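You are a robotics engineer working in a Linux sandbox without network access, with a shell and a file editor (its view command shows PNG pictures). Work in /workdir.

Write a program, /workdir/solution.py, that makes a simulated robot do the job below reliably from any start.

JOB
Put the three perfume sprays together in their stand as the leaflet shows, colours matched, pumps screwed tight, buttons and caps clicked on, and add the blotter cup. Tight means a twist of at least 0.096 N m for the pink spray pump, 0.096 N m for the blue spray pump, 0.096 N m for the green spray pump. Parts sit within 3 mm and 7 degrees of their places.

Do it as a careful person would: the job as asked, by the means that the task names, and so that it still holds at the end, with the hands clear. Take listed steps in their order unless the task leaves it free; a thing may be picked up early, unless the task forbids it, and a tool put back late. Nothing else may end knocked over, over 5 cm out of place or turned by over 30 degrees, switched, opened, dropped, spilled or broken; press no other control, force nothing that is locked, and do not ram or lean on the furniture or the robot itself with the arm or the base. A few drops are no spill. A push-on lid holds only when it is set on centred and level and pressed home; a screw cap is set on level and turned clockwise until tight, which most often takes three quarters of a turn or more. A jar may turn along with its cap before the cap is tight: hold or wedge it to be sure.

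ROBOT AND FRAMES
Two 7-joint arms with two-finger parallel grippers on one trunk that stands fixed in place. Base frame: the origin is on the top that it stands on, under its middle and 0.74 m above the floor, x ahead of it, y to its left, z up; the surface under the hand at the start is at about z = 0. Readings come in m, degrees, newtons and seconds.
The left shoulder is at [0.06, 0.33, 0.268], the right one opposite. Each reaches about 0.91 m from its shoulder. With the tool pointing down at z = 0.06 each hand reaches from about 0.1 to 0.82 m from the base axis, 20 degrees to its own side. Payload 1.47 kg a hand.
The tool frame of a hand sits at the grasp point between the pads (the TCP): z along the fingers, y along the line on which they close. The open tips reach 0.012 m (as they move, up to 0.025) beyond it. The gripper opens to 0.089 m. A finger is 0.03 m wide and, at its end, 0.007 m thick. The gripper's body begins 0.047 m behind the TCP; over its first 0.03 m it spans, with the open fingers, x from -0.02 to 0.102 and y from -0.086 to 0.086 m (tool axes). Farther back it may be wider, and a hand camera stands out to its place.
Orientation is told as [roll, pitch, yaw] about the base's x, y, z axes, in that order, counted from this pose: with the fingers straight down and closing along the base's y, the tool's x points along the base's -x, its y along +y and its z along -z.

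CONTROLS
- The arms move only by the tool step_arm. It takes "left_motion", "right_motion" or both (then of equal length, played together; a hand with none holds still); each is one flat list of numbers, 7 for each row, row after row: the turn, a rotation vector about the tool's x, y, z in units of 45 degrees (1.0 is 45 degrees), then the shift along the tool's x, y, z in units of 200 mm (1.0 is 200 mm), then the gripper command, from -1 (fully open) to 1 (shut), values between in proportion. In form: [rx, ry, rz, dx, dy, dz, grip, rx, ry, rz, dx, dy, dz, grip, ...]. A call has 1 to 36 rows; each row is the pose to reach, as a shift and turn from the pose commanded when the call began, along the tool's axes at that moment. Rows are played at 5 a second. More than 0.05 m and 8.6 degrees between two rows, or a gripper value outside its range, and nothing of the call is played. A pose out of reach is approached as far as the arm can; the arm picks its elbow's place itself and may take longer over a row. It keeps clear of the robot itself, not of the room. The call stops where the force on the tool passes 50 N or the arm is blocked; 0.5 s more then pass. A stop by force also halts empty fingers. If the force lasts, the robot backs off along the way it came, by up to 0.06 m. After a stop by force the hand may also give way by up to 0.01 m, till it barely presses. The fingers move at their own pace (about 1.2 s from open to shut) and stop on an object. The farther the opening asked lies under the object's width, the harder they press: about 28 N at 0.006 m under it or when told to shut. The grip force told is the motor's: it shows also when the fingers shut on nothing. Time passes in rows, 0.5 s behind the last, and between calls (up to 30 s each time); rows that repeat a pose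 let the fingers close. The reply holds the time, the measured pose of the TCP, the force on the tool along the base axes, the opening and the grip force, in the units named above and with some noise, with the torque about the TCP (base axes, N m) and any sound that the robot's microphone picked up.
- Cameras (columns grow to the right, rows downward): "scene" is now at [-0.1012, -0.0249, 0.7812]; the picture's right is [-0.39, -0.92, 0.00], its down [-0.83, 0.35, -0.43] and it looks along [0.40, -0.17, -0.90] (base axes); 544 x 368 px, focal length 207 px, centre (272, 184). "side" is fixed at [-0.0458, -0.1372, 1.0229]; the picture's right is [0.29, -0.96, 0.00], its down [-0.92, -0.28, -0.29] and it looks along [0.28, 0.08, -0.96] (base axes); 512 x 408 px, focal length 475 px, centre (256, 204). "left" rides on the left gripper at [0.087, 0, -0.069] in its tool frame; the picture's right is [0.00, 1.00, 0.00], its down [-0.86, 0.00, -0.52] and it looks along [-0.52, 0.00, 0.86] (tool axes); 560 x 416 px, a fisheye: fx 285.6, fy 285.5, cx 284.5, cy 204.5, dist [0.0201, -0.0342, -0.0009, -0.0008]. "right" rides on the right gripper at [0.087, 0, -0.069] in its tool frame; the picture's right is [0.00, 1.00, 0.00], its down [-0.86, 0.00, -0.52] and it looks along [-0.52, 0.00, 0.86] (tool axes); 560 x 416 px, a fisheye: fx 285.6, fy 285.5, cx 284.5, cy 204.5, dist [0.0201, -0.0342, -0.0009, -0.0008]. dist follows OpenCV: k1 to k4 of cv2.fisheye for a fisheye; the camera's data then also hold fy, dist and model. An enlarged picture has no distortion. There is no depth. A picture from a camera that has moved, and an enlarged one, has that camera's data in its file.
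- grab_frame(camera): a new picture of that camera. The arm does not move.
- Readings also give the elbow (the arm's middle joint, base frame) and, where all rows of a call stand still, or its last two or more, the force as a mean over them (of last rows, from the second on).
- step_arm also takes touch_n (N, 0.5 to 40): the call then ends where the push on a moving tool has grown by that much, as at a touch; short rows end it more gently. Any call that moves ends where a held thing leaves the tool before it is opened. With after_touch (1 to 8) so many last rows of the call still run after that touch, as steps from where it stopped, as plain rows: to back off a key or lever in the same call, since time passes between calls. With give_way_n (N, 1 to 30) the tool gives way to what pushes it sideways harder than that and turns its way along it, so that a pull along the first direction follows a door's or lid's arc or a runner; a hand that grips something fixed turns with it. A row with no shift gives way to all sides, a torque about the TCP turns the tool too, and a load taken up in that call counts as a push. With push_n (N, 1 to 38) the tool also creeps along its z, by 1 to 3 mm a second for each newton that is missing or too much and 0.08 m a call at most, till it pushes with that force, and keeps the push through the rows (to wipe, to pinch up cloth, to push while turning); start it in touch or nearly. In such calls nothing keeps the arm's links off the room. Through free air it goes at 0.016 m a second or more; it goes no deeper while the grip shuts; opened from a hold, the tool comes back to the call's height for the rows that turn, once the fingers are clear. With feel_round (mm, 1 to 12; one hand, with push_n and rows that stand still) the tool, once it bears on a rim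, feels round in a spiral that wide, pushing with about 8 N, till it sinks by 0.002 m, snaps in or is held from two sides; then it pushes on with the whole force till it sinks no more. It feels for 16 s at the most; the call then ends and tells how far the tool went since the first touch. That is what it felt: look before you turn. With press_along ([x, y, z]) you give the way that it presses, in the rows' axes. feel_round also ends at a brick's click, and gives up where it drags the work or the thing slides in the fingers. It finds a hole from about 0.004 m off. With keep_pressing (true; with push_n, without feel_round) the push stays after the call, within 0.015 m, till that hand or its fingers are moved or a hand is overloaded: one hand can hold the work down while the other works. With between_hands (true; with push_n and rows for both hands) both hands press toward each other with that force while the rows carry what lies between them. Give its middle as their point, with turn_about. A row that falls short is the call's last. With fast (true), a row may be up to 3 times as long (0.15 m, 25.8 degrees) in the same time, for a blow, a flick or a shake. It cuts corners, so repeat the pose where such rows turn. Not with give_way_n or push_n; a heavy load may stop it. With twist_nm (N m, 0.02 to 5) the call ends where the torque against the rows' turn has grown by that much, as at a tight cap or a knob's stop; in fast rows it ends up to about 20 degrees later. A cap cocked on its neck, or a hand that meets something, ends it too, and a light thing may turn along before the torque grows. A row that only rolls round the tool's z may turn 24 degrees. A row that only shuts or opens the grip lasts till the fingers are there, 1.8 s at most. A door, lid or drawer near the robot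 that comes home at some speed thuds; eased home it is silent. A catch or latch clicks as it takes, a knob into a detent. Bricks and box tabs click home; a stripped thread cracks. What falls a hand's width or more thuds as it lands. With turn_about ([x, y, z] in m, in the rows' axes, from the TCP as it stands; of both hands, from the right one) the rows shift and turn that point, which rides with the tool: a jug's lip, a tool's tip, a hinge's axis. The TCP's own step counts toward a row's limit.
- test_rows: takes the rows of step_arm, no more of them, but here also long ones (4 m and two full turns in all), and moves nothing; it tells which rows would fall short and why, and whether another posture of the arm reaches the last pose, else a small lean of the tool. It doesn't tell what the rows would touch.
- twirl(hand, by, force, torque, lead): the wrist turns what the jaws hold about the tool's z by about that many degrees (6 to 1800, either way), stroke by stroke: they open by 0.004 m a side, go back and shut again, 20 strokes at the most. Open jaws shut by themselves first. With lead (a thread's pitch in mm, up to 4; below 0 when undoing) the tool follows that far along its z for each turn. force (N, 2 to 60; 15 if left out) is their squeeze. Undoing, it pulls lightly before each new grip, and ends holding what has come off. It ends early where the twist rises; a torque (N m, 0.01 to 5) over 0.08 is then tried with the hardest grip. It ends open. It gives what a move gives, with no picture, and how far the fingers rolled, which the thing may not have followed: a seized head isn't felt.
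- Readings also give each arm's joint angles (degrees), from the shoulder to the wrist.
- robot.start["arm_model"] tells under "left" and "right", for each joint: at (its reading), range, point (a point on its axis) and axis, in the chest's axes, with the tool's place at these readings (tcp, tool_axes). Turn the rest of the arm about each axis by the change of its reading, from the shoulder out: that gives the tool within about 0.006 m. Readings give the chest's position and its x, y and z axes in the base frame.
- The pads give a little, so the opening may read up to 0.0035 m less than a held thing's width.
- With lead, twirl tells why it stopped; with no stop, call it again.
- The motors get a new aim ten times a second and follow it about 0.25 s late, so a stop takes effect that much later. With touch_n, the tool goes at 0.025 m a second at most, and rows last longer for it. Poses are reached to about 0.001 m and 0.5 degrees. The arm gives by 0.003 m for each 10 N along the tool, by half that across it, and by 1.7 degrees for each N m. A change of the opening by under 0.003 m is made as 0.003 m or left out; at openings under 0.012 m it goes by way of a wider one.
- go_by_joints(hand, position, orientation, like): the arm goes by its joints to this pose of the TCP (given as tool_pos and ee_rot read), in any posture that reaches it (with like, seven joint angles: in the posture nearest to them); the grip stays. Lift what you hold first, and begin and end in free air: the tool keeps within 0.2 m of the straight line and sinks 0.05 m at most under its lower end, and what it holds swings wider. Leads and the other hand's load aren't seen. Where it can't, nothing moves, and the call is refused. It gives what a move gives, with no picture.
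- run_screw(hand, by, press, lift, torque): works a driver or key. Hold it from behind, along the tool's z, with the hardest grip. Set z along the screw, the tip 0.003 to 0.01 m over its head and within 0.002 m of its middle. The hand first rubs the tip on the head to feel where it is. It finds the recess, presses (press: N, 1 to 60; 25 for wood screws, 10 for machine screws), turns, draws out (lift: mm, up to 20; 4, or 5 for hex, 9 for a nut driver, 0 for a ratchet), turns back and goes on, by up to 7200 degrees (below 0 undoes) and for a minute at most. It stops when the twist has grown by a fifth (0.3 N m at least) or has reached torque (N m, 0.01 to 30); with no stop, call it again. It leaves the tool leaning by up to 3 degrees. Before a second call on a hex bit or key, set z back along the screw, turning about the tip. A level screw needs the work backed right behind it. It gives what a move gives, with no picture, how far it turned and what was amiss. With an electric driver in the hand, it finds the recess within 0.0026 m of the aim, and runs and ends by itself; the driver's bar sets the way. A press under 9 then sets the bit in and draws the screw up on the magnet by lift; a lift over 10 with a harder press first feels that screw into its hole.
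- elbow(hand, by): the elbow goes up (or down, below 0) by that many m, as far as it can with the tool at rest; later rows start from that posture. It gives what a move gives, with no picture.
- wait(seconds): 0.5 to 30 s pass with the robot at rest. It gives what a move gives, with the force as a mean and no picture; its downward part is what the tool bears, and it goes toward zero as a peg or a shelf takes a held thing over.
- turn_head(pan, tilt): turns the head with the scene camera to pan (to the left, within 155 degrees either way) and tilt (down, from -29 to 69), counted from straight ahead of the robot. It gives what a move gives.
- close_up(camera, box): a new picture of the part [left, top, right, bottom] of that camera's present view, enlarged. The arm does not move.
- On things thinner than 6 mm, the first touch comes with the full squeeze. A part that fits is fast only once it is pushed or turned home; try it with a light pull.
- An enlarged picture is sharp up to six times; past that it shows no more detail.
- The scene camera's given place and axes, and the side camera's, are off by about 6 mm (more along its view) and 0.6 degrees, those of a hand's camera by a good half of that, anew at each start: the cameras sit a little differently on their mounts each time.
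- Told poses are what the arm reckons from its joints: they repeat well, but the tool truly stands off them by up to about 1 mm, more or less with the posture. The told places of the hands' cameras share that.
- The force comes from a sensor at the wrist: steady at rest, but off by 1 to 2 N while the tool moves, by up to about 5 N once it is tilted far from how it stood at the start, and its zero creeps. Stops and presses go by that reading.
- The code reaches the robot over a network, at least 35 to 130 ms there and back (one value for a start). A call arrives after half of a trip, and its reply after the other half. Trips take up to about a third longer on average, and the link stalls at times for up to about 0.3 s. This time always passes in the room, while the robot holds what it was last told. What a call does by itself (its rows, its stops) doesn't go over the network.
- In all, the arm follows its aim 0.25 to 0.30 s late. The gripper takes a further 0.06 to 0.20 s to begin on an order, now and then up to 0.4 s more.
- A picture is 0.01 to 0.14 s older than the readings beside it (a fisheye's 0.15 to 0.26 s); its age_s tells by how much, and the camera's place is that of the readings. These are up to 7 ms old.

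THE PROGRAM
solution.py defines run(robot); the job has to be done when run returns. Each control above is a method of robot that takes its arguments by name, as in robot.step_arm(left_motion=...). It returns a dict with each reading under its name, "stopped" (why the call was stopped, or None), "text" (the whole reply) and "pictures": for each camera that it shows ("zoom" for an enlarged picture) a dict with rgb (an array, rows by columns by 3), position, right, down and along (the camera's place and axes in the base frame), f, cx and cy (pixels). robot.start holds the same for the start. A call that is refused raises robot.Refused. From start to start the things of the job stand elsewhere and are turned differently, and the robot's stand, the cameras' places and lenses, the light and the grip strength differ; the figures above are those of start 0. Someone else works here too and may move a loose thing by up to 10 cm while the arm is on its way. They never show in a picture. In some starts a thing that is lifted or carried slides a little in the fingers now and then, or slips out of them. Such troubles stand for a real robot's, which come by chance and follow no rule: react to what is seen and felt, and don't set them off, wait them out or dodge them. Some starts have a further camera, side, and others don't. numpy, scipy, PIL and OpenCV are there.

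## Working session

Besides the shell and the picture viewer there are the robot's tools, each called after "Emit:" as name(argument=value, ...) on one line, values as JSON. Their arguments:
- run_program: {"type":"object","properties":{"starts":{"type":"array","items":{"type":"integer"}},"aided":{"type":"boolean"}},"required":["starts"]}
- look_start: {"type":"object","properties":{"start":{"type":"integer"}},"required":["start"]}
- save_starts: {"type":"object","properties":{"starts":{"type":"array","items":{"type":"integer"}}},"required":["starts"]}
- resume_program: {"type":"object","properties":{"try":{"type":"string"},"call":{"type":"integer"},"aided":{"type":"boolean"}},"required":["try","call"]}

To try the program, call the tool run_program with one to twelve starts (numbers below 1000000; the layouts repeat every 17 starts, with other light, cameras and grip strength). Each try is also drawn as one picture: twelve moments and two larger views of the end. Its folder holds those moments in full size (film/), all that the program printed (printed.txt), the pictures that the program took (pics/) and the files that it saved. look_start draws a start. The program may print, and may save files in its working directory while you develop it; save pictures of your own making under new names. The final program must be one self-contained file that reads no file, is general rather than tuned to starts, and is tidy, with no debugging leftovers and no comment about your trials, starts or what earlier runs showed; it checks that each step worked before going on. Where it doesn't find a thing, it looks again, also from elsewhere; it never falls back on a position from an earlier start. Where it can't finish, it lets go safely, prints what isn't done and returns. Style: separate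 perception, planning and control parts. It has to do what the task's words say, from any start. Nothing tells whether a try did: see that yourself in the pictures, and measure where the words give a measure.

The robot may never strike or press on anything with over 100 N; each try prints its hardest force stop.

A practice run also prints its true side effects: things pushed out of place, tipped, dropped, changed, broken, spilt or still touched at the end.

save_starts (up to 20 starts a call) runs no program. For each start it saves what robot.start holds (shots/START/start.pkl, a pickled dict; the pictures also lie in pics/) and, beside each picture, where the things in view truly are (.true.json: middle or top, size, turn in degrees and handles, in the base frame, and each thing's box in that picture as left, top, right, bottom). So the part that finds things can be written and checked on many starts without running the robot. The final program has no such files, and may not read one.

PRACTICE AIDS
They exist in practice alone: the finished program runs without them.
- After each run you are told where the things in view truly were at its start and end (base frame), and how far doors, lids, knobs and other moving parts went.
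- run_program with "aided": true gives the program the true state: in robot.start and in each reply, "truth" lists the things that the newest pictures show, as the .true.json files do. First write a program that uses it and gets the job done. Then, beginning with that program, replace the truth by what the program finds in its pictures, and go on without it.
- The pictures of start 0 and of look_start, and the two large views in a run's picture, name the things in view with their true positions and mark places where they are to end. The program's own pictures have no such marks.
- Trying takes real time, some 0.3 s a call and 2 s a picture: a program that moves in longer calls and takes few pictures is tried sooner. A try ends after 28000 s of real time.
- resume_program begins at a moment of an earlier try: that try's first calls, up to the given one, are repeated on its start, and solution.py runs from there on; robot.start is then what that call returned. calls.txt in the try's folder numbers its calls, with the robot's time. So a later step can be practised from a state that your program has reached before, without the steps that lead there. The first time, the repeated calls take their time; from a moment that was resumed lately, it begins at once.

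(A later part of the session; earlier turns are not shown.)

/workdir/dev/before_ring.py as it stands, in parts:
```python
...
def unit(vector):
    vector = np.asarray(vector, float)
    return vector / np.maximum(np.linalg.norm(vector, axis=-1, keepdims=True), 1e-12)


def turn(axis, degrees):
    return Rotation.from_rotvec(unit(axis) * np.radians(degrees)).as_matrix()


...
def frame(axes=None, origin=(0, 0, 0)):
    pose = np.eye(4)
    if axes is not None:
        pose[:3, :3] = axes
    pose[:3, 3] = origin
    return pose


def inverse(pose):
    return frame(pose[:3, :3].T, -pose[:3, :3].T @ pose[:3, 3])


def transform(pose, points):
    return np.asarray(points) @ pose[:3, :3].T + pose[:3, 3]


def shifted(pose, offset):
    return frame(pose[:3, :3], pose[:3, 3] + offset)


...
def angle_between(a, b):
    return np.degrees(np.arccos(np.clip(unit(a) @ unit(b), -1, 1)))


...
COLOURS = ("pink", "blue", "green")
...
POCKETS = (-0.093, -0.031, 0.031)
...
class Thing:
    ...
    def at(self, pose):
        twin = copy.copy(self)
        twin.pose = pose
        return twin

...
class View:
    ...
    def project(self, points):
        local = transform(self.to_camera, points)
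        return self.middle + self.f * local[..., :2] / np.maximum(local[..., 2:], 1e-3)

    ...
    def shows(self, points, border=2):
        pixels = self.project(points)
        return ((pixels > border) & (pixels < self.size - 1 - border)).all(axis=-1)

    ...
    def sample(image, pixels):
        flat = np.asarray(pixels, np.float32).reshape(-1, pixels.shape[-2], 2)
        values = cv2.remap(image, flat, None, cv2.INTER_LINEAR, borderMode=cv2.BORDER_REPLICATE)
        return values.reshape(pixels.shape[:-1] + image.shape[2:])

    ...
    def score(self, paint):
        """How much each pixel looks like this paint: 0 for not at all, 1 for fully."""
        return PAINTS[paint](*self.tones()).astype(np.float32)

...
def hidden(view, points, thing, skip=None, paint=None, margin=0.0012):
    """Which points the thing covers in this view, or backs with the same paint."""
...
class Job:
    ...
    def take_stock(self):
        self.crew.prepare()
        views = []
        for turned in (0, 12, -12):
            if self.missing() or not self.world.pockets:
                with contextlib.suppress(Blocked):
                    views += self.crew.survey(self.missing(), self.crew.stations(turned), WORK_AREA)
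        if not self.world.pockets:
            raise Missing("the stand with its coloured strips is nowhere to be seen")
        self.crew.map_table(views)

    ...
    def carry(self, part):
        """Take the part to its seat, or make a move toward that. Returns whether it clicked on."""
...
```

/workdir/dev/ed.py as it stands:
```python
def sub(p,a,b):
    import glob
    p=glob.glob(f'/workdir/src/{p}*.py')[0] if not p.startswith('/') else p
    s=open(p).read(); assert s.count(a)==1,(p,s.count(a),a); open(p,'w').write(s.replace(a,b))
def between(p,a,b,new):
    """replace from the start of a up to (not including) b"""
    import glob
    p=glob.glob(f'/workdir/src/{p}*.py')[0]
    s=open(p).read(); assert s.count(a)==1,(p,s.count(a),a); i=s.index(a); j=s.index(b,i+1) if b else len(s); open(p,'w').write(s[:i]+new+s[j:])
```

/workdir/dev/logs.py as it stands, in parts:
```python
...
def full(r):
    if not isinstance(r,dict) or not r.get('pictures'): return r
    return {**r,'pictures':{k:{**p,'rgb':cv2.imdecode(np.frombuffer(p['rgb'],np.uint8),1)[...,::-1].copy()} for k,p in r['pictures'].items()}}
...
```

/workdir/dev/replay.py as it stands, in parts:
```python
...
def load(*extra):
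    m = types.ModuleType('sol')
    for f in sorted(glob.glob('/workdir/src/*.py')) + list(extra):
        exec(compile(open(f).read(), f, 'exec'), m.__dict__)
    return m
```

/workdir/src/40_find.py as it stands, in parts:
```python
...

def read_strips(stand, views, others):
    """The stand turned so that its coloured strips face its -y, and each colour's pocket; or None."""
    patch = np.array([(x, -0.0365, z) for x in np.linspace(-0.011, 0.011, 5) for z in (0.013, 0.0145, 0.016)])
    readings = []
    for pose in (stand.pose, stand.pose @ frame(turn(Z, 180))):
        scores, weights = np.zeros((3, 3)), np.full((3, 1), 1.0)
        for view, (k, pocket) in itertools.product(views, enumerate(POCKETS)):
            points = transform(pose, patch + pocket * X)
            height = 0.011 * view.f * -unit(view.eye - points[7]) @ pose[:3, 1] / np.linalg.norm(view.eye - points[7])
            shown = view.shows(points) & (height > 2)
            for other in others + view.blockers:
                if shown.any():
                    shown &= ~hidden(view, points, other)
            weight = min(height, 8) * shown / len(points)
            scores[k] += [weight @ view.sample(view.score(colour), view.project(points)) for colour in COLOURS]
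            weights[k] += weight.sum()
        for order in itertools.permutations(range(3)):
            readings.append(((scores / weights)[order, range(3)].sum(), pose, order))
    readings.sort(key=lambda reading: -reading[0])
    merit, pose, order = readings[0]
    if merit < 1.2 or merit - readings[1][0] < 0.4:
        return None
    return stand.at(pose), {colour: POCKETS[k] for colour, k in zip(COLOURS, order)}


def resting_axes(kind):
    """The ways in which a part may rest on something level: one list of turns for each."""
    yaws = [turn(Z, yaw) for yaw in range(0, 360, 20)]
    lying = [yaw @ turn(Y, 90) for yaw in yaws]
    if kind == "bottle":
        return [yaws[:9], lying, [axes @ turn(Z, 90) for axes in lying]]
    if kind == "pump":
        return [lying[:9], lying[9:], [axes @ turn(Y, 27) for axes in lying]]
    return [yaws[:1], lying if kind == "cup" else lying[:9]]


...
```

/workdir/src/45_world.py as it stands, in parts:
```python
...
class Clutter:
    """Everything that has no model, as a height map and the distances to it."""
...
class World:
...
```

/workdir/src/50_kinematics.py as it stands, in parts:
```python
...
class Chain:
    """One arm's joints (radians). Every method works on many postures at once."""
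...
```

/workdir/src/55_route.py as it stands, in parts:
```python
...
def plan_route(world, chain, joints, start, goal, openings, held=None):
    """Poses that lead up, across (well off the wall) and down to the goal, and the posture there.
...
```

```bash
cd /workdir && export PYTHONPATH=dev:$PYTHONPATH OMP_NUM_THREADS=1; python3 - <<'E'
from ed import *
between('40','def read_strips','def resting_axes','''def read_strips(stand, views, others):
    """The stand turned so that its coloured strips face its -y, and each colour's pocket; or None."""
    columns = np.array([[(x, -0.0365, z) for z in np.linspace(0.0095, 0.0195, 5)] for x in np.linspace(-0.011, 0.011, 5)])
    readings = []
    for pose in (stand.pose, stand.pose @ frame(turn(Z, 180))):
        scores, weights = np.zeros((3, 3)), np.full((3, 1), 1.0)
        for view, (k, pocket) in itertools.product(views, enumerate(POCKETS)):
            points = transform(pose, columns + pocket * X)
            sight = view.eye - points[2, 2]
            height = 0.011 * view.f * -unit(sight) @ pose[:3, 1] / np.linalg.norm(sight)
            shown = view.shows(points) & (height > 2)
            for other in others + view.blockers:
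                if shown.any():
                    shown[shown] = ~hidden(view, points[shown], other)
            best = [(view.sample(view.score(colour), view.project(points)) * shown).max(axis=1) for colour in COLOURS]
            scores[k] += min(height, 8) * np.mean(best, axis=1)
            weights[k] += min(height, 8) * shown.any(axis=1).mean()
        for order in itertools.permutations(range(3)):
            readings.append(((scores / weights)[order, range(3)].sum(), pose, order))
    readings.sort(key=lambda reading: -reading[0])
    merit, pose, order = readings[0]
    if merit < 1.2 or merit - readings[1][0] < 0.4:
        return None
    return stand.at(pose), {colour: POCKETS[k] for colour, k in zip(COLOURS, order)}


''')
sub('90','for turned in (0, 12, -12):','for turned in (0, -12, 12):')
E
grep -c "def resting_axes" src/40_find.py; grep -n "def read_strips" -A28 src/40_find.py | tail -6; python3 dev/t65.py 053_start119 34 246 | sed -n 4p; cat dev/t63.py; cat src/50_kinematics.py src/45_world.py
```

```text
1
99-    return stand.at(pose), {colour: POCKETS[k] for colour, k in zip(COLOURS, order)}
100-
101-
102-def resting_axes(kind):
103-    """The ways in which a part may rest on something level: one list of turns for each."""
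104-    yaws = [turn(Z, yaw) for yaw in range(0, 360, 20)]
{'pink': -0.093, 'blue': -0.031, 'green': 0.031}
"""collect carries -> dev/carry.pkl"""
import sys,glob,re,pickle
from logs import *
out=[]
for d in sorted(sum([glob.glob(f'runs/{a}_start*') for a in sys.argv[1:]],[])):
    R=Run(d); m=R.m; names={}
    for l in open(d+'/dev.txt'):
        g=re.match(r'\[(\d+)\] PLAN (\w+ ?\w*) (left|right)',l)
        if g: names[int(g[1])]=g[2]
    zs=[]
    for k,(nm,kw,r) in enumerate(R.log[:-1]):
        if nm=='test_rows' and R.log[k+1][0]=='step_arm' and k>min(R.states):
            h=list(kw)[0].split('_')[0]; j=k+1
            if not(kw[h+'_motion'][6]==1 and R.readings(k)[h+'_grip_width']>0.002 and R.log[k-1][0]=='close_up'): continue
            while j+1<len(R.log) and R.log[j+1][0]=='step_arm' and h+'_motion' in R.log[j+1][1]: j+=1
            if R.readings(j)[h+'_grip_width']<0.002: continue
            def P(k):
                r=R.readings(k); return m.frame(m.Rotation.from_euler('xyz',r[h+'_ee_rot'],degrees=True).as_matrix()@m.FINGERS_DOWN,r[h+'_tool_pos'])
            z=m.transform(P(k),np.reshape(kw[h+'_motion'],(-1,7))[:,3:6]*.2)[:,2].max(); zs.append(z)
            s=R.state(k); out.append(dict(d=d,k=k,h=h,name=names[max(x for x in names if x<k)],a=P(k),b=P(j),J=np.radians(R.readings(k)[h+'_joint angles']),w=R.readings(k)[h+'_grip_width'],z=z,things=s['things'],back=s['back'],heights=R.state(0)['heights'],start={x:R.start[x] for x in ('arm_model','chest axes','chest position')}))
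    print(d[5:],' '.join(f'{z*100:.0f}' for z in zs))
pickle.dump(out,open('dev/carry.pkl','wb'))


# ----------------------------------------------------------------------------
# Planning: the arms' kinematics
# ----------------------------------------------------------------------------

class Chain:
    """One arm's joints (radians). Every method works on many postures at once."""

    LIMITS = np.radians([(-130, 130), (-75, 80), (-60, 60), (45, 170), (-150, 150), (-70, 135), (-155, 155)])

    def __init__(self, start, hand):
        model = start["arm_model"][hand]
        chest = frame(np.array(start["chest axes"]).T, start["chest position"])
        self.rest = np.radians(model["at"])
        self.points = transform(chest, model["point"])
        self.axes = unit(np.array(model["axis"]) @ chest[:3, :3].T)
        self.tool = chest @ frame(nearest_axes(np.transpose(model["tool_axes"])), model["tcp"])
        self.shoulder = self.points[1]
        self.sense = np.sign(self.axes[0, 2])

    def forward(self, joints):
        """Tool poses, and each joint's axis and a point on it."""
        spin, shift = np.tile(np.eye(3), (len(joints), 1, 1)), np.zeros((len(joints), 3))
        axes, points = [], []
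        for axis, point, angle in zip(self.axes, self.points, (joints - self.rest).T[..., None, None]):
            axes.append(spin @ axis)
            points.append(spin @ point + shift)
            cross = np.cross(np.eye(3), axis)
            spin = spin @ (np.eye(3) + np.sin(angle) * cross + (1 - np.cos(angle)) * (cross @ cross))
            shift = points[-1] - spin @ point
        poses = np.tile(np.eye(4), (len(joints), 1, 1))
        poses[:, :3, :3], poses[:, :3, 3] = spin, shift
        return poses @ self.tool, np.stack(axes, 1), np.stack(points, 1)

    def first_guess(self, goals):
        """Elbow up, arm turned toward the wrist, camera turned as the goal has it."""
        wrist = goals[:, :3, 3] - 0.2 * goals[:, :3, 2] - self.shoulder
        azimuth = heading(wrist.T)
        camera_side = goals[:, :3, 0] + goals[:, :3, 2] * (goals[:, 2, 0] / (1 - goals[:, 2, 2] + 1e-6))[:, None]
        joints = np.tile([0.0, -10, 0, 120, 0, 50, 0], (len(goals), 1))
        joints[:, 0] = self.sense * azimuth
        joints[:, 6] = -self.sense * wrap(heading(camera_side.T) - azimuth)
        return np.radians(joints)

    def solve(self, goals, guess=None, steps=30, plain=True):
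        """Postures for the goals, and which of them are reached. A plain one keeps the limits and has the elbow up."""
        goals = np.asarray(goals)
        joints = self.first_guess(goals) if guess is None else np.array(guess)
        for step in range(steps):
            joints = np.clip(joints, *self.LIMITS.T) if plain else joints
            poses, axes, points = self.forward(joints)
            twist = Rotation.from_matrix(goals[:, :3, :3] @ poses[:, :3, :3].swapaxes(1, 2)).as_rotvec()
            error = np.hstack([goals[:, :3, 3] - poses[:, :3, 3], 0.3 * twist])
            slopes = np.concatenate([np.cross(axes, poses[:, None, :3, 3] - points), 0.3 * axes], axis=2)
            change = joints * (0, 0, -0.3 * (plain and step < steps - 6), 0, 0, 0, 0)
            rest = error[..., None] - slopes.swapaxes(1, 2) @ change[..., None]
            change += (slopes @ np.linalg.solve(slopes.swapaxes(1, 2) @ slopes + 2e-4 * np.eye(6), rest))[..., 0]
            joints = joints + change * 0.5 / np.maximum(np.abs(change).max(axis=1, keepdims=True), 0.5)
        return joints, np.linalg.norm(error, axis=1) < 0.0005

    def links(self, joints):
        """Balls that cover wrist and forearm: centres and radii."""
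        poses, axes, points = self.forward(joints)
        elbow, wrist = points[:, 3], points[:, 5]
        back = axes[:, 4] * np.sign(np.sum(axes[:, 4] * (elbow - wrist), axis=1, keepdims=True))
        centres = ([poses[:, :3, 3] - depth * poses[:, :3, 2] for depth in (0.2, 0.23, 0.26)]
                   + [wrist + side * axes[:, 5] for side in (-0.025, 0.025)]
                   + [wrist + length * back for length in np.arange(1, 7) * 0.05])
        return np.stack(centres, axis=1), np.array([0.045] * 3 + [0.05] * 2 + [0.055] * 6)

    def strain(self, joints):
        """Grows as a posture nears the joints' limits."""
        room = np.degrees(np.minimum(joints - self.LIMITS[:, 0], self.LIMITS[:, 1] - joints))
        return (ramp(room, 25, 0) ** 2).sum(axis=1) + 0.2 * (joints[:, 4] ** 2 + 0.2 * joints[:, 6] ** 2)


# ----------------------------------------------------------------------------
# Perception: what is known of the table
# ----------------------------------------------------------------------------

class Clutter:
    """Everything that has no model, as a height map and the distances to it."""

    LEVELS = np.concatenate([np.arange(0, 0.04, 0.004), np.arange(0.04, 0.1, 0.01), np.arange(0.1, 0.45, 0.019)])
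    CHART = Chart(*WORK_AREA, 0.003)

    def __init__(self, heights=None):
        self.heights = np.full(self.CHART.size[::-1], TALLEST) if heights is None else heights
        beside = [cv2.distanceTransform((self.heights < max(z, 0.001)).astype(np.uint8), cv2.DIST_L2, cv2.DIST_MASK_PRECISE)
                  for z in self.LEVELS]
        beside = np.clip((np.array(beside) - 0.5) * self.CHART.cell, -0.001, 0.2) ** 2
        self.distances = np.sqrt([(beside[:k + 1] + np.float32((z - self.LEVELS[:k + 1, None, None]) ** 2)).min(axis=0)
                                  for k, z in enumerate(self.LEVELS)])

    @classmethod
    def carve(cls, views, known):
        """Whatever no view can see the table through, the known things aside, counts as taken."""
        foreign, labels = 255, []
        for view in views:
            label = np.where(view.score("table") > 0.5, 1, foreign).astype(np.uint8)
            for thing in sorted(known, key=lambda thing: transform(thing.pose, thing.vertices)[:, 2].max()):
                top = transform(thing.pose, thing.vertices)[:, 2].max()
                view.paint_over(label, thing, 2 + int(np.searchsorted(cls.LEVELS, top)),
                                int(1.5 + 0.003 * view.f / np.linalg.norm(view.eye - thing.centre)))
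            labels.append(np.where(view.score("table") > 0.5, 1, label) * view.unblocked)
        heights = np.zeros(cls.CHART.size[::-1])
        standing = np.ones(heights.shape, bool)
        for k, z in list(enumerate(cls.LEVELS))[1:]:
            seen = np.array([cls.CHART.warp(view, label, z, cv2.INTER_NEAREST) for view, label in zip(views, labels)])
            free, taken = ((seen > 0) & (seen <= k + 1)).sum(axis=0), (seen == foreign).sum(axis=0)
            if k == 1:
                standing = (taken > 3 * free + 0.3 * ((seen > 1).sum(axis=0) - taken)) | (seen == 0).all(axis=0)
                standing = ndimage.binary_opening(standing, np.ones((2, 2)))
            else:
                standing &= taken >= 6 * free
            heights[standing] = min(cls.LEVELS[k + 1], TALLEST)
            if z > TALLEST:
                break
        return cls(ndimage.grey_closing(heights, 3))

    def cleared_round(self, part, views, known):
        """The map, less what newer views show to be free round a part."""
        near = np.linalg.norm((self.CHART.places() - part.centre)[..., :2], axis=-1) < part.radius + 0.04
        return Clutter(np.where(near, np.minimum(self.heights, self.carve(views, known).heights), self.heights))

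    def distance(self, points):
        cells = (points[..., :2] - self.CHART.low) / self.CHART.cell
        levels = np.interp(points[..., 2], self.LEVELS, np.arange(len(self.LEVELS)))
        return ndimage.map_coordinates(self.distances, [levels, cells[..., 1], cells[..., 0]], order=1, mode="nearest")


class World:
    def __init__(self, shoulders):
        self.fixtures = robot_fixtures(shoulders)
        self.things, self.last_seen = {}, {}
        self.pockets = {}
        self.clutter = Clutter()
        self.back = WORK_AREA[1][0]      # x of the table's far edge, where the wall rises

    def __getitem__(self, name):
        return self.things[name]

    def __contains__(self, name):
        return name in self.things

    def put(self, thing):
        self.things[thing.name] = thing
        return thing

    def forget(self, name):
        if name in self.things:
            self.last_seen[name] = self.things.pop(name)

    def others(self, *names):
        return [thing for thing in [*self.things.values(), *self.fixtures] if thing.name not in names]

    def clearance(self, points, ignored=(), reach=0.03):
        """Each point's distance to the nearest obstacle but the table, exact up to the reach."""
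        flat = points.reshape(-1, 3)
        distances, things = np.minimum(self.clutter.distance(flat), self.back - flat[:, 0]), self.others(*ignored)
        centres = np.reshape([thing.centre for thing in things], (-1, 3))
        radii = np.array([thing.radius for thing in things]) + reach
        nearby = 2 * centres @ flat.T - np.einsum("ij,ij->i", flat, flat) > ((centres ** 2).sum(axis=1) - radii ** 2)[:, None]
        for thing, near in zip(things, nearby):
            if near.any():
                distances[near] = np.minimum(distances[near], thing.distance(flat[near]))
        return distances.reshape(points.shape[:-1])
```

```bash
cd /workdir && cat src/60_grasp.py src/65_plan.py
```

```text
# ----------------------------------------------------------------------------
# Planning: how to hold a part where it lies and where it is to go
# ----------------------------------------------------------------------------

SPINS = np.array([frame(turn(Z, angle)) for angle in range(0, 360, 15)])
UPWARD = np.outer((0.04, 0.09, 0.15), Z)
# The tool's axes in a part's frame, for pads that bear on its sides or on its ends.
SIDEWAYS = [tool_axes(0, lean) for lean in range(-165, 181, 15)]
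ENDWAYS = [turn(X, angle) @ FINGERS_DOWN for angle in (-90, 90)]

# Where the pads may bear: a stretch along the part's axis, the width there, the tool's axes, the spins that suit, a cost.
GRIP_SITES = {
    "bottle": [(0.022, 0.05, 0.0238, SIDEWAYS, SPINS[::12], 0), (0.022, 0.05, 0.0358, SIDEWAYS, SPINS[6::12], 0.1),
               (0.0305, 0.0305, BOTTLE_TOP, ENDWAYS, SPINS, 3)],
    "pump": [(0, COLLAR_TOP, 0.0242, SIDEWAYS, SPINS, 0), (COLLAR_TOP, CROWN_TOP, 0.0168, SIDEWAYS, SPINS, 2.5),
             (TUBE_END, TUBE_END + 0.016, 0.003, SIDEWAYS, SPINS, 3.5), (0.023, STEM_TOP, 0.0038, SIDEWAYS, SPINS, 3.5),
             (-0.00285, -0.00285, STEM_TOP - TUBE_END, ENDWAYS, SPINS, 5)],
    "button": [(0, 0.013, 0.013, SIDEWAYS, SPINS, 0), (0.0065, 0.0065, 0.013, ENDWAYS, SPINS, 1.5)],
    "cap": [(0, 0.027, 0.024, SIDEWAYS, SPINS, 0), (0.0135, 0.0135, 0.027, ENDWAYS, SPINS, 1.5)],
    "cup": [(0.022, 0.052, 0.0336, SIDEWAYS, SPINS, 0)],
}

# pose: the tool in the part's frame, before it is spun about the part's axis
# family: the same for grips that differ only in the part's place in the pads
Grip = collections.namedtuple("Grip", "cost family pose width spins")
# empty, loaded: the ways out from the tool's pose, as offsets, without and with the part
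Hold = collections.namedtuple("Hold", "cost tool opening empty loaded")
# goal: the part at the pose that it is taken to
Transfer = collections.namedtuple("Transfer", "cost hand grip pick place goal")
Visit = collections.namedtuple("Visit", "hand hold")


def grip_pose(axes, height, width, across, depth):
    """The tool's pose at which the part's axis, at this height, lies so far across the pads and so deep in them."""
    return frame(axes, height * Z - axes @ (across, 0, fingertip(width) - depth))


@functools.lru_cache(maxsize=None)
def grips_for(kind):
    """Every sound way to hold this kind of part; the more of it lies well inside the pads, the cheaper."""
    part, grips = Thing(kind, pose=frame()), []
    for site, (low, high, width, attitudes, spins, cost) in enumerate(GRIP_SITES[kind]):
        line = np.outer(np.linspace(low, high, 20), Z)
        skin = np.vstack([finger_skin(width), BODY_SKIN + 0.003 * Z])
        for (k, axes), across, depth in itertools.product(enumerate(attitudes), np.arange(-4, 5) * 0.003,
                                                          (1.5, 3, 4.5, 6, 7.5, 9, 10.5, 13, 16)):
            pose = grip_pose(axes, (low + high) / 2, width, across, depth / 1000)
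            x, _, z = transform(inverse(pose), line).T
            inside = ramp(np.abs(x), 0.0145, 0.010) * ramp(fingertip(width) - z, 0.0005, 0.005)
            borne = inside.mean() * max((high - low) / 0.022, 1)
            if borne > 0.4 and part.distance(transform(pose, skin)).min() > -0.0002:
                grips.append(Grip(cost + 2.5 * (1 - min(borne, 1)) + 25 * abs(across) + 0.01 * abs(depth - 11),
                                  (site, k), pose, width, spins))
    return grips


def working_grip(part):
    """From straight above: round a pump's collar to screw it, else with shut fingertips on the top to press it."""
    height, width = (0.002, 0.0242) if part.kind == "pump" else (part.vertices[:, 2].max(), 0.0)
    return Grip(0, None, grip_pose(FINGERS_DOWN, height, width, 0, 0), width, SPINS)


def clamped(part, tool, meant):
    """The part in the tool's frame, once the pads have centred and squared it to the pose that was meant."""
    seen = inverse(tool) @ part.pose
    pivot, middle = (transform(pose, part.solids[0].centre) for pose in (meant, seen))
    pitch = Rotation.from_matrix(seen[:3, :3] @ meant[:3, :3].T).as_rotvec() * Y
    return part.at(nudged(meant, np.append((middle - pivot) * (1, 0, 1), pitch), pivot))


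def crowding(room):
    return 2.5 * ramp(room, 0.007, 0.0012) ** 2 if room > 0.0012 else np.inf


class Berth:
    """The ways in which one arm can hold a part at one pose.

    With a lift the part gets there straight down from that high; without, it has to be got out.
    vetoes are tool poses at which the arm has failed.
    """

    def __init__(self, world, hand, chain, vetoes, part, grips, lift, cost):
        self.world, self.hand, self.part, self.lift, self.vetoes = world, hand, part, lift, vetoes
        self.ignored = (part.name,)
        self.load = transform(part.pose, np.vstack([solid.skin(0.004) for solid in part.solids]))
        samples = {grip.family: grip for grip in sorted(grips, key=lambda grip: -grip.cost)}
        tools = [part.pose @ grip.spins @ grip.pose for grip in samples.values()]
        costs = cost + self.rate(chain, np.concatenate(tools))
        self.rough = dict(zip(samples, np.split(costs, np.cumsum([len(spun) for spun in tools]))))
        self.least = {family: costs.min() for family, costs in self.rough.items()}
        self.holds = {}

    def off_vetoes(self, tools, reach):
        """For each tool pose, the least turn (degrees) to a veto within reach of it."""
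        angles = np.full(len(tools), 180.0)
        for veto in self.vetoes:
            cosines = (np.einsum("nij,ij->n", tools[:, :3, :3], veto[:3, :3]) - 1) / 2
            near = np.linalg.norm(tools[:, :3, 3] - veto[:3, 3], axis=1) < reach
            angles[near] = np.minimum(angles, np.degrees(np.arccos(np.clip(cosines, -1, 1))))[near]
        return angles

    def rate(self, chain, tools):
        """The cost of posture, tilt and view at each tool pose; the exact place in the pads hardly bears on them."""
        tilt = np.degrees(np.arccos(np.clip(-tools[:, 2, 2], -1, 1)))
        sight = tools[:, :3, :3] @ unit((0.087, 0, -0.085))
        costs = 0.5 * (tilt / 45) ** 2 + 1.2 * ramp(sight[:, 2], 0.55, 0.1) + 1.5 * ramp(self.off_vetoes(tools, 0.04), 40, 0)
        live = (tilt < 92) & (np.abs(tools[:, 2, 1]) < 0.55)
        if live.any():
            live[live] = body_clearance(self.world, tools[live], self.ignored, 5) > -0.012
        if live.any():
            joints, reached = chain.solve(tools[live])
            room = link_clearance(self.world, chain, joints, self.ignored)
            backed_off = tools[live]
            backed_off[:, :3, 3] += 0.04 * Z - 0.05 * backed_off[:, :3, 2]
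            costs[live] += 1.5 * ~chain.solve(backed_off, joints, 8)[1]
            costs[live] += ramp(wrist_clearance(self.world, tools[live]), 0.005, -0.015) * (tilt[live] > 40)
            costs[live] += np.where(reached & (room > 0), chain.strain(joints) + ramp(room, 0.02, 0) ** 2
                                    + self.blocked(tools[live]), np.inf)
        return np.where(live, costs, np.inf)

    def blocked(self, tools):
        """A cost for each tool pose from which the camera can't see the part."""
        eyes = carried(tools, np.array([(0.087, 0, -0.069)]))
        middle = transform(self.part.pose, self.part.solids[0].centre)
        rays = middle + unit(eyes - middle) * np.arange(0.015, 0.09, 0.005)[:, None]
        return ramp(self.world.clearance(rays, self.ignored).min(axis=1), 0.005, -0.002) * 1.5

    def finger_room(self, tools, opening, around_part):
        """The room round the fingers at each tool pose; none where they come too near the table."""
        points, room = carried(tools, finger_skin(opening)), np.full(len(tools), -1.0)
        aloft = points[..., 2].min(axis=1) > 0.0018
        if aloft.any():
            room[aloft] = np.minimum(self.world.clearance(points[aloft], self.ignored, 0.01).min(axis=1),
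                                     own_clearance(self.world, tools[aloft], opening))
            if around_part:
                room[aloft] = np.minimum(room[aloft], self.part.distance(points[aloft]).min(axis=1) + 0.001)
        return room

    def way_out(self, tool, opening, ways, loaded):
        """The roomiest of the ways (lists of offsets), earlier ones preferred, with its cost."""
        best = (np.inf, None)
        for k, way in enumerate(ways):
            corners = [np.zeros(3), *way]
            offsets = np.vstack([np.linspace(a, b, 2 + int(np.linalg.norm(b - a) / 0.008))[1:]
                                 for a, b in zip(corners, corners[1:])] + [way[-1] + UPWARD])
            tools = np.array([shifted(tool, offset) for offset in offsets])
            room = self.finger_room(tools, opening, not loaded).min()
            if room > 0.0012 and loaded and not self.lift:
                room = min(room, 0.002 + self.world.clearance(self.load + offsets[:, None], self.ignored, 0.01).min())
            if room > 0.0012 and body_clearance(self.world, tools, self.ignored).min() > 0:
                best = min(best, (crowding(room) + 0.3 * min(k, 2), way), key=lambda option: option[0])
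            if best[0] < 0.3 * (k + 1):
                break
        return best

    def hold(self, grip, bound=np.inf):
        """The best spin, opening and ways in and out for this grip; None if there is none within the bound."""
        best, searched = self.holds.get(id(grip), (None, 0))
        if best is None and searched < bound:
            best = self.search(grip, bound)
            self.holds[id(grip)] = best, bound
        return best if best and best.cost < bound else None

    def search(self, grip, bound):
        rough = self.rough[grip.family]
        rough, tools = rough[rough < bound], self.part.pose @ grip.spins[rough < bound] @ grip.pose
        fitting = (self.finger_room(tools, grip.width, False) > 0.0012) & (self.off_vetoes(tools, 0.015) > 7)
        if not fitting.any():
            return None
        rough, tools = rough[fitting], tools[fitting]
        body = body_clearance(self.world, tools, self.ignored)
        costs = np.where(body > 0, rough + ramp(body, 0.015, 0) ** 2, np.inf)
        options = []
        for opening in (grip.width + 0.014, grip.width + 0.006) if grip.width else (0.0,):
            room = self.finger_room(tools, opening, bool(grip.width))
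            options += [(cost, crowding(free), tool, opening) for cost, free, tool in zip(costs, room, tools)]
        best = None
        for cost, tight, tool, opening in sorted(options, key=lambda option: option[0] + option[1]):
            if cost + tight >= bound:
                break
            level = [unit(way * (1, 1, 0)) for way in (-tool[:3, 2], tool[:3, 0], -tool[:3, 0], tool[:3, 1], -tool[:3, 1])]
            ways = [[-0.06 * tool[:3, 2]], [0.06 * Z]] + [[0.04 * way, 0.04 * way + 0.03 * Z] for way in level[:3]]
            empty_cost, empty = self.way_out(tool, opening, ways, False)
            if cost + max(tight, empty_cost) >= bound:
                continue
            ways = [[(self.lift or 0.06) * Z]]
            if not self.lift:
                ways += [[0.003 * Z, 0.003 * Z + 0.035 * way, 0.06 * Z + 0.035 * way] for way in level]
            loaded_cost, loaded = self.way_out(tool, grip.width, ways, True)
            cost += max(tight, empty_cost, loaded_cost)
            if cost < bound:
                best, bound = Hold(cost, tool, opening, empty, loaded), cost
        return best


def usable_grips(berths):
    """The grips that at least one of the berths doesn't rule out at a glance."""
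    return [grip for grip in grips_for(berths[0].part.kind) if any(berth.least[grip.family] < np.inf for berth in berths)]


def best_transfer(sources, targets, grips, bound):
    """The cheapest way for one hand to take the part from one of its berths to another; or None."""
    options = [(grip.cost, source.least[grip.family], target.least[grip.family], grip, source, target)
               for source, target in itertools.product(sources, targets) if source.hand == target.hand for grip in grips]
    best = None
    for cost, least_pick, least_place, grip, source, target in sorted(options, key=lambda option: sum(option[:3])):
        if cost + least_pick + least_place >= bound - 0.05:
            break
        pick = source.hold(grip, bound - cost - least_place)
        place = pick and target.hold(grip, bound - cost - pick.cost)
        if place:
            best = Transfer(cost + pick.cost + place.cost, source.hand, grip, pick, place, target.part)
            bound = best.cost
    return best


# ----------------------------------------------------------------------------
# Planning: where each part belongs, and how to get it there
# ----------------------------------------------------------------------------

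# Heights of a part's foot over the pocket's floor: when it is home, when it rests loose, and when it meets its seat.
# Up to leeway over loose, it can't be resting on a rim. drops: how far over its lowest place a hand may leave it.
Seat = collections.namedtuple("Seat", "home loose rim leeway drops")
SEATS = {
    "bottle": Seat(0.0, 0.0, STAND_TOP - POCKET_FLOOR, 0.007, (0,)),
    "pump": Seat(COLLAR_HOME, COLLAR_HOME + 0.006, BOTTLE_TOP - TUBE_END, 0.006, (0, 0.002, 0.004)),
    "button": Seat(COLLAR_HOME + CROWN_TOP, COLLAR_HOME + 0.0261, COLLAR_HOME + STEM_TOP, 0.001, (0, 0.003)),
    "cap": Seat(COLLAR_HOME + COLLAR_TOP, COLLAR_HOME + 0.0145, COLLAR_HOME + CROWN_TOP + 0.013, 0.003, (0, 0.002)),
    "cup": Seat(0.0, 0.0, STAND_TOP - POCKET_FLOOR, 0.007, (0,)),
}
PUSH_ON = ("button", "cap")


def support_of(part):
    """The name of the thing that tells where the part's seat is."""
    return f"{part.colour} pump" if part.kind in PUSH_ON else "stand"


def seat_pose(world, part, height):
    support = world[support_of(part)]
    if support.kind == "stand":
        return support.pose @ frame(origin=(world.pockets.get(part.colour, CUP_POCKET), 0, POCKET_FLOOR + height))
    return shifted(support.pose, (height - COLLAR_HOME) * Z)


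def seat_offset(world, part):
    return transform(inverse(seat_pose(world, part, 0)), part.pose[:3, 3])


def is_on_seat(world, part):
    if support_of(part) not in world:
        return False
    seat, (x, y, z) = SEATS[part.kind], seat_offset(world, part)
    return np.hypot(x, y) < 0.003 and seat.home - 0.003 < z < seat.loose + 0.005 and angle_between(part.axis, Z) < 10


def loose_near(world, part, reach):
    """The other parts of the kit that lie loose within reach of this one, the nearest first."""
    loose = [thing for thing in world.others(part.name) if thing.kind in SEATS and not is_on_seat(world, thing)]
    gaps = {thing: np.linalg.norm(thing.centre - part.centre) for thing in loose}
    return sorted((thing for thing in loose if gaps[thing] < reach), key=gaps.get)


def sight_on_seat(world, part, view):
    """The part as this view shows it on its seat, between home and loose; or None. A cocked part counts as loose."""
    seat, model = SEATS[part.kind], part.as_seated()
    others = world.others(part.name, "stand", *[f"{part.colour} {kind}" for kind in ("pump", "button") if part.kind == "cap"])
    places = [model.at(seat_pose(world, part, height)) for height in np.linspace(seat.home, seat.loose + 0.001, 15)]
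    fit = max((fit_across(place, view, others, 0.002) for place in places[::7]), key=lambda fit: fit.agreement)
    sight = unit(model.at(fit.pose).centre - view.eye)
    misses = [np.linalg.norm(np.cross(place.centre - view.eye, sight)) for place in places]
    if fit.agreement > (0.3 if part.kind == "cup" else 0.45) and min(misses) < 0.0035:
        return part.at(places[np.argmin(misses)].pose)
    cocked = fit_across(slide_to_outline(places[-1], [view], others, 0.009), view, others, 0.003, 6)
    return part.at(places[-1].pose) if seat.loose and cocked.agreement > (0.5 if part.kind == "pump" else 0.7) else None


def open_spots(world, part, goal, shunned, count=8):
    """Places on the table with much room round them, near the part and its goal, and away from the shunned poses."""
    places = Chart((0.1, -0.6), (0.55, 0.75), 0.025).places().reshape(-1, 3)
    low, high = (world.clearance(places + z * Z, (part.name,), 0.2) for z in (0.005, 0.15))
    detour = sum(np.linalg.norm((places - end) * (1, 1, 0), axis=1) for end in (part.centre, goal))
    merits = np.where(low > part.radius + 0.015, ramp(low, 0, 0.09) + ramp(high, 0.05, 0.22) - detour, -np.inf)
    for pose in shunned:
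        merits[np.linalg.norm(places - pose[:3, 3], axis=1) < 0.06] -= 0.5
    spots = []
    while len(spots) < count and np.isfinite(merits.max()):
        spots.append(places[np.argmax(merits)])
        merits[np.linalg.norm(places - spots[-1], axis=1) < 0.09] = -np.inf
    return spots


def resting_places(part, spot):
    """The part at the spot in each way that it can be set down: standing, lying, or on its head."""
    yaws = [turn(Z, yaw) for yaw in range(0, 360, 30)]
    standing = yaws[:{"bottle": 6, "pump": 0}.get(part.kind, 1)]
    sides = (0, 90) if part.kind == "bottle" else (0,)
    lying = [yaw @ turn(Y, 90) @ turn(Z, side) for yaw in yaws for side in sides]
    return [rested(part, axes, spot, 0.0) for axes in standing + lying + [turn(X, 180)] * (part.kind in PUSH_ON)]


def leaning_places(rest):
    """Poses from which a button that is let go tips over into this one."""
    hinges = [turn(Z, yaw) @ Y for yaw in range(0, 360, 30)] if rest.axis[2] > 0.5 else [np.cross(Z, rest.axis)]
    return [rested(rest, turn(hinge, 30) @ rest.pose[:3, :3], rest.centre, 0.0) for hinge in hinges]


class Planner:
    DEAREST = 16.0       # a plan that costs more is not tried
    GOOD_ENOUGH = 5.5    # a direct plan below this cost is taken at once

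    def __init__(self, world, chains):
        self.world, self.chains = world, chains
        self.vetoes = {hand: [] for hand in chains}
        self.busy_hand = HANDS[0]
        self.set_downs = collections.Counter()

    def forgive(self):
        for vetoes in self.vetoes.values():
            vetoes.clear()

    def berths(self, part, lift=None, cost=0.0, grips=None, hands=HANDS):
        return [Berth(self.world, hand, self.chains[hand], self.vetoes[hand], part, grips or grips_for(part.kind),
                      lift, cost + 0.15 * (hand != self.busy_hand)) for hand in hands]

    def transfer(self, part):
        """The next move: the part onto its seat or to a better place on the table, else a neighbour out of its way; or None."""
        seat = SEATS[part.kind]
        sources = self.berths(part)
        lowest = seat.home if part.kind in PUSH_ON else seat.loose
        targets = [berth for drop in seat.drops for berth in self.berths(
            part.at(seat_pose(self.world, part, lowest + drop)), seat.rim + 0.008 - lowest - drop, 400 * drop)]
        best = best_transfer(sources, targets, grips_for(part.kind), self.DEAREST)
        if best and best.cost < self.GOOD_ENOUGH + 2 * self.set_downs[part.name]:
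            return best
        spots = open_spots(self.world, part, targets[0].part.centre, sum(self.vetoes.values(), []))
        if self.can_pick(sources):
            best = self.detour(sources, targets, spots, best) or self.step_aside(sources, spots)
        for neighbour in loose_near(self.world, part, 0.08):
            if not best and self.can_pick(sources := self.berths(neighbour)):
                best = self.step_aside(sources, [spot for spot in spots if np.linalg.norm(spot - part.centre) > 0.12])
        return best

    def can_pick(self, sources):
        return any(berth.hold(grip, self.DEAREST) for grip in usable_grips(sources) for berth in sources)

    def set_down(self, sources, rest, bound):
        """The cheapest move to a place on the table. The fingers are too wide to turn a button all the way there."""
        tipped = rest.kind == "button" and abs(rest.axis[2] - sources[0].part.axis[2]) > 0.5
        places = leaning_places(rest) if tipped else [rest]
        grips = usable_grips(sources)
        targets = [berth for place in places for berth in self.berths(place, 0.03, grips=grips)]
        return best_transfer(sources, targets, grips, min(bound, self.DEAREST))

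    def detour(self, sources, targets, spots, best):
        """The first of two moves by way of one of the spots, if they beat the best move so far."""
        bound = best.cost if best else 2 * self.DEAREST
        hands = sorted({berth.hand for berth in targets if usable_grips([berth])})
        grips = usable_grips(targets)
        for tried, spot in enumerate(spots):
            if tried > 2 and best:
                break
            onward = [(best_transfer(self.berths(rest, grips=grips, hands=hands), targets, grips, min(bound - 2, self.DEAREST)), rest)
                      for rest in resting_places(sources[0].part, spot)]
            for second, rest in sorted((pair for pair in onward if pair[0]), key=lambda pair: pair[0].cost)[:6]:
                first = self.set_down(sources, rest, bound - second.cost - 1.5)
                if first:
                    best, bound = first, first.cost + second.cost + 1.5
        return best

    def step_aside(self, sources, spots):
        """Any move that takes the part into the open, as upright as it can be got; or None."""
        best = None
        for tried, spot in enumerate(spots):
            for rest in resting_places(sources[0].part, spot) if tried < 3 or not best else []:
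                lying = 4 * (1 - rest.axis[2])
                move = self.set_down(sources, rest, best.cost - lying if best else np.inf)
                best = move._replace(cost=move.cost + lying) if move else best
        return best

    def visit(self, part):
        """The hand and the hold with which to work on a part where it sits; or None."""
        grip = working_grip(part)
        visits = [Visit(berth.hand, berth.hold(grip, self.DEAREST)) for berth in self.berths(part, 0.001, grips=[grip])]
        return min((visit for visit in visits if visit.hold), key=lambda visit: visit.hold.cost, default=None)

    def put_down(self, hand, part, grip):
        """A place on the table for the part in the hand: the part there and the hold; or None."""
        for spot in open_spots(self.world, part, self.chains[hand].shoulder + 0.35 * X, self.vetoes[hand]):
            holds = [(rest, self.berths(rest, 0.03, grips=[grip], hands=[hand])[0].hold(grip, self.DEAREST))
                     for rest in resting_places(part, spot)]
            if any(hold for _, hold in holds):
                return min((pair for pair in holds if pair[1]), key=lambda pair: pair[1].cost)
        return None
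```

```bash
cd /workdir && export PYTHONPATH=dev:$PYTHONPATH OMP_NUM_THREADS=1; python3 dev/t63.py 048 049 051 053 055 | tail -8; cat > dev/t67.py <<'E'
import pickle,numpy as np,sys
from replay import load
m=load(*sys.argv[1:]); C=pickle.load(open('dev/carry.pkl','rb')); cl={}
def setup(c):
    ch={h:m.Chain(c['start'],h) for h in m.HANDS}; w=m.World([x.shoulder for x in ch.values()])
    w.things={n:m.Thing(*v) for n,v in c['things'].items()}; w.back=c['back']
    if c['d'] not in cl: cl.clear(); cl[c['d']]=m.Clutter(c['heights'].astype(float))
    w.clutter=cl[c['d']]
    p=w.things.pop(c['name'],None)
    if p is None: return None
    held=p.at(m.inverse(m.shifted(c['a'],-.06*m.Z))@p.pose)
    if np.linalg.norm(held.centre)>.06: return None
    return w,ch[c['h']],held
if __name__=='__main__':
  Z=[]
  for i,c in enumerate(C):
    if c['z']<.21: Z.append(c['z']); continue
    s=setup(c)
    if not s: continue
    w,ch,held=s; log=[]
    o=(m.link_clearance,m.wrist_clearance,m.body_clearance)
    def wr(n,f):
        def g(*a,**k):
            r=f(*a,**k); log.append((n,r.min(),r[0],r[-1]))
            if n=='link': log.append(('link-own',f(a[0],a[1],a[2],m.OWN_BODY).min(),0,0))
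            return r
        return g
    m.link_clearance,m.wrist_clearance,m.body_clearance=[wr(n,f) for n,f in zip(('link','ring','body'),o)]
    r=m.plan_route(w,ch,c['J'],c['a'],c['b'],(c['w'],),held)[0]
    m.link_clearance,m.wrist_clearance,m.body_clearance=o
    z=max(p[2,3] for p in r); Z.append(z)
    print(i,c['d'][5:],c['name'],c['h'][0],c['a'][:3,3].round(2),c['b'][:3,3].round(2),f"tilt {m.angle_between(c['a'][:3,2],-m.Z):.0f},{m.angle_between(c['b'][:3,2],-m.Z):.0f} z {c['z']:.2f}->{z:.2f}",' '.join(f'{n}{a*1000:.0f}' for n,a,_,_ in log[4:8] if a<.018))
  Z=np.array(Z); print(len(Z),[(t,(Z>t).mean().round(2)) for t in (.2,.25,.3,.35)])
E
python3 dev/t67.py
```

```text
051_start103 14 41 17 12 17 9 17 18 17 27 17 18 17 18 14
051_start104 12 12 17 12 9 18 33 12 18 17 18 17 18 17 17 14
053_start105 12 14 12 12 21 24 17 9 24 24 17 17 18 17 18 14
053_start109 12 14 12 9 17 21 21 12 24 17 17 17 18 18 18 13
053_start115 12 13 32 18 18 18 18 9 18 17 17 17 18 9 17 18 13
053_start119 14 17 17 24 9 18 12 36 17 17 17 18 27 24 13
055_start215 12 17 17 17 9 17 9 18 17 17 30 18 18 18 13
055_start216 12 14 14 28 36 33 18 9 33 17 17 17 17 18 18 13
6 048_start26 green pump l [ 0.41 -0.22  0.09] [0.52 0.25 0.08] tilt 15,0 z 0.33->0.36 body-3
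7 048_start26 green pump r [0.51 0.24 0.09] [ 0.32 -0.13  0.18] tilt 60,30 z 0.36->0.36 body-3
15 048_start27 pink bottle r [0.19 0.23 0.11] [ 0.22 -0.07  0.12] tilt 15,15 z 0.38->0.38 link-83 link-own-34
29 048_start27 cup l [ 0.15 -0.19  0.11] [ 0.41 -0.03  0.13] tilt 15,15 z 0.29->0.29 body6
32 048_start30 green bottle l [ 0.15 -0.14  0.11] [ 0.32 -0.13  0.13] tilt 0,0 z 0.32->0.32 body-3
33 048_start30 pink pump l [ 0.17 -0.24  0.09] [0.36 0.33 0.08] tilt 15,15 z 0.37->0.37 link-72 link-own-27
64 049_start24 pink pump l [ 0.19 -0.34  0.09] [0.48 0.28 0.08] tilt 15,0 z 0.24->0.24 body-3
70 049_start24 green pump r [0.36 0.31 0.09] [ 0.34 -0.12  0.18] tilt 60,30 z 0.33->0.33 body-3
78 049_start32 pink bottle r [0.13 0.18 0.11] [ 0.22 -0.    0.12] tilt 15,15 z 0.29->0.29 body2
83 049_start32 blue pump r [0.32 0.31 0.09] [0.29 0.   0.18] tilt 60,30 z 0.33->0.33 link-90
96 049_start33 pink pump r [0.26 0.22 0.09] [0.33 0.1  0.18] tilt 60,30 z 0.24->0.24 body17 link6
100 049_start41 pink pump l [ 0.2  -0.34  0.09] [0.48 0.28 0.08] tilt 15,0 z 0.24->0.36 body-3
105 049_start41 green pump r [0.37 0.31 0.09] [ 0.34 -0.12  0.18] tilt 60,30 z 0.33->0.33 body-3
116 051_start101 pink pump r [ 0.34 -0.36  0.09] [0.3  0.24 0.08] tilt 15,0 z 0.24->0.27 body-3
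117 051_start101 pink pump r [0.26 0.22 0.09] [0.33 0.1  0.18] tilt 60,30 z 0.24->0.24 body16 link5
119 051_start101 blue pump r [0.36 0.39 0.09] [0.33 0.04 0.18] tilt 60,30 z 0.30->0.30 body-3
122 051_start101 pink button l [ 0.13 -0.16  0.09] [0.31 0.09 0.17] tilt 15,15 z 0.30->0.30 body-10
124 051_start101 green button l [ 0.25 -0.28  0.09] [ 0.32 -0.03  0.17] tilt 0,0 z 0.30->0.30 body1
132 051_start102 pink pump r [ 0.4  -0.34  0.09] [0.3  0.23 0.08] tilt 0,0 z 0.24->0.27 body-3 link6 link-own6
135 051_start102 blue pump r [0.3  0.21 0.09] [ 0.28 -0.    0.18] tilt 60,30 z 0.36->0.36 ring-19 body-3 link-24 link-own-24
136 051_start102 green pump l [ 0.2  -0.28  0.09] [ 0.28 -0.08  0.17] tilt 30,60 z 0.24->0.36 ring-42 body1 link18 link-own18
141 051_start102 blue cap r [0.16 0.25 0.09] [ 0.26 -0.    0.18] tilt 15,15 z 0.27->0.27 body5
142 051_start102 green cap l [0.46 0.25 0.09] [ 0.26 -0.07  0.18] tilt 0,0 z 0.24->0.27 body-3
145 051_start103 blue bottle l [ 0.41 -0.16  0.11] [ 0.32 -0.11  0.12] tilt 0,0 z 0.41->0.41 link-86 link-own-7
153 051_start103 blue button l [ 0.16 -0.25  0.09] [ 0.32 -0.11  0.17] tilt 15,15 z 0.27->0.27 body6
165 051_start104 blue pump l [ 0.16 -0.09  0.09] [ 0.32 -0.03  0.18] tilt 15,75 z 0.33->0.33 body16 link-5
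180 053_start105 blue pump r [ 0.42 -0.25  0.09] [0.18 0.11 0.08] tilt 15,0 z 0.24->0.24 body3
183 053_start105 green pump l [0.41 0.3  0.09] [ 0.31 -0.04  0.17] tilt 15,75 z 0.24->0.24 ring-35 body13 link17 link-own17
184 053_start105 pink button r [ 0.41 -0.29  0.09] [0.32 0.1  0.17] tilt 0,0 z 0.24->0.27 body-3
199 053_start109 green pump r [0.46 0.25 0.09] [ 0.34 -0.12  0.18] tilt 60,30 z 0.24->0.24 body2
209 053_start115 green bottle l [ 0.15 -0.14  0.11] [ 0.33 -0.13  0.13] tilt 0,0 z 0.32->0.32 body-2
227 053_start119 pink pump r [ 0.41 -0.34  0.09] [0.27 0.04 0.17] tilt 30,60 z 0.24->0.24 ring-11 body4
231 053_start119 green pump l [ 0.37 -0.13  0.09] [ 0.24 -0.07  0.17] tilt 45,45 z 0.36->0.36 link-1
236 053_start119 blue cap r [0.16 0.25 0.09] [ 0.27 -0.    0.18] tilt 15,15 z 0.27->0.27 body5
237 053_start119 green cap l [0.45 0.25 0.09] [ 0.26 -0.07  0.18] tilt 0,0 z 0.24->0.27 body-3
249 055_start215 green button l [ 0.1  -0.12  0.09] [ 0.33 -0.1   0.17] tilt 15,15 z 0.30->0.30 body1
257 055_start216 pink pump l [ 0.26 -0.29  0.1 ] [0.37 0.35 0.08] tilt 15,15 z 0.28->0.28 ring8 body-3 link1 link-own1
258 055_start216 pink pump r [0.35 0.31 0.09] [ 0.34 -0.33  0.42] tilt 60,60 z 0.36->0.42 body-3 link17 link-own17
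259 055_start216 blue pump r [ 0.46 -0.2   0.09] [0.35 0.32 0.08] tilt 15,15 z 0.33->0.33 body-3
262 055_start216 green pump l [0.23 0.01 0.09] [ 0.35 -0.07  0.18] tilt 15,75 z 0.33->0.33 link-2
268 [(0.2, np.float64(0.16)), (0.25, np.float64(0.12)), (0.3, np.float64(0.07)), (0.35, np.float64(0.04))]
```

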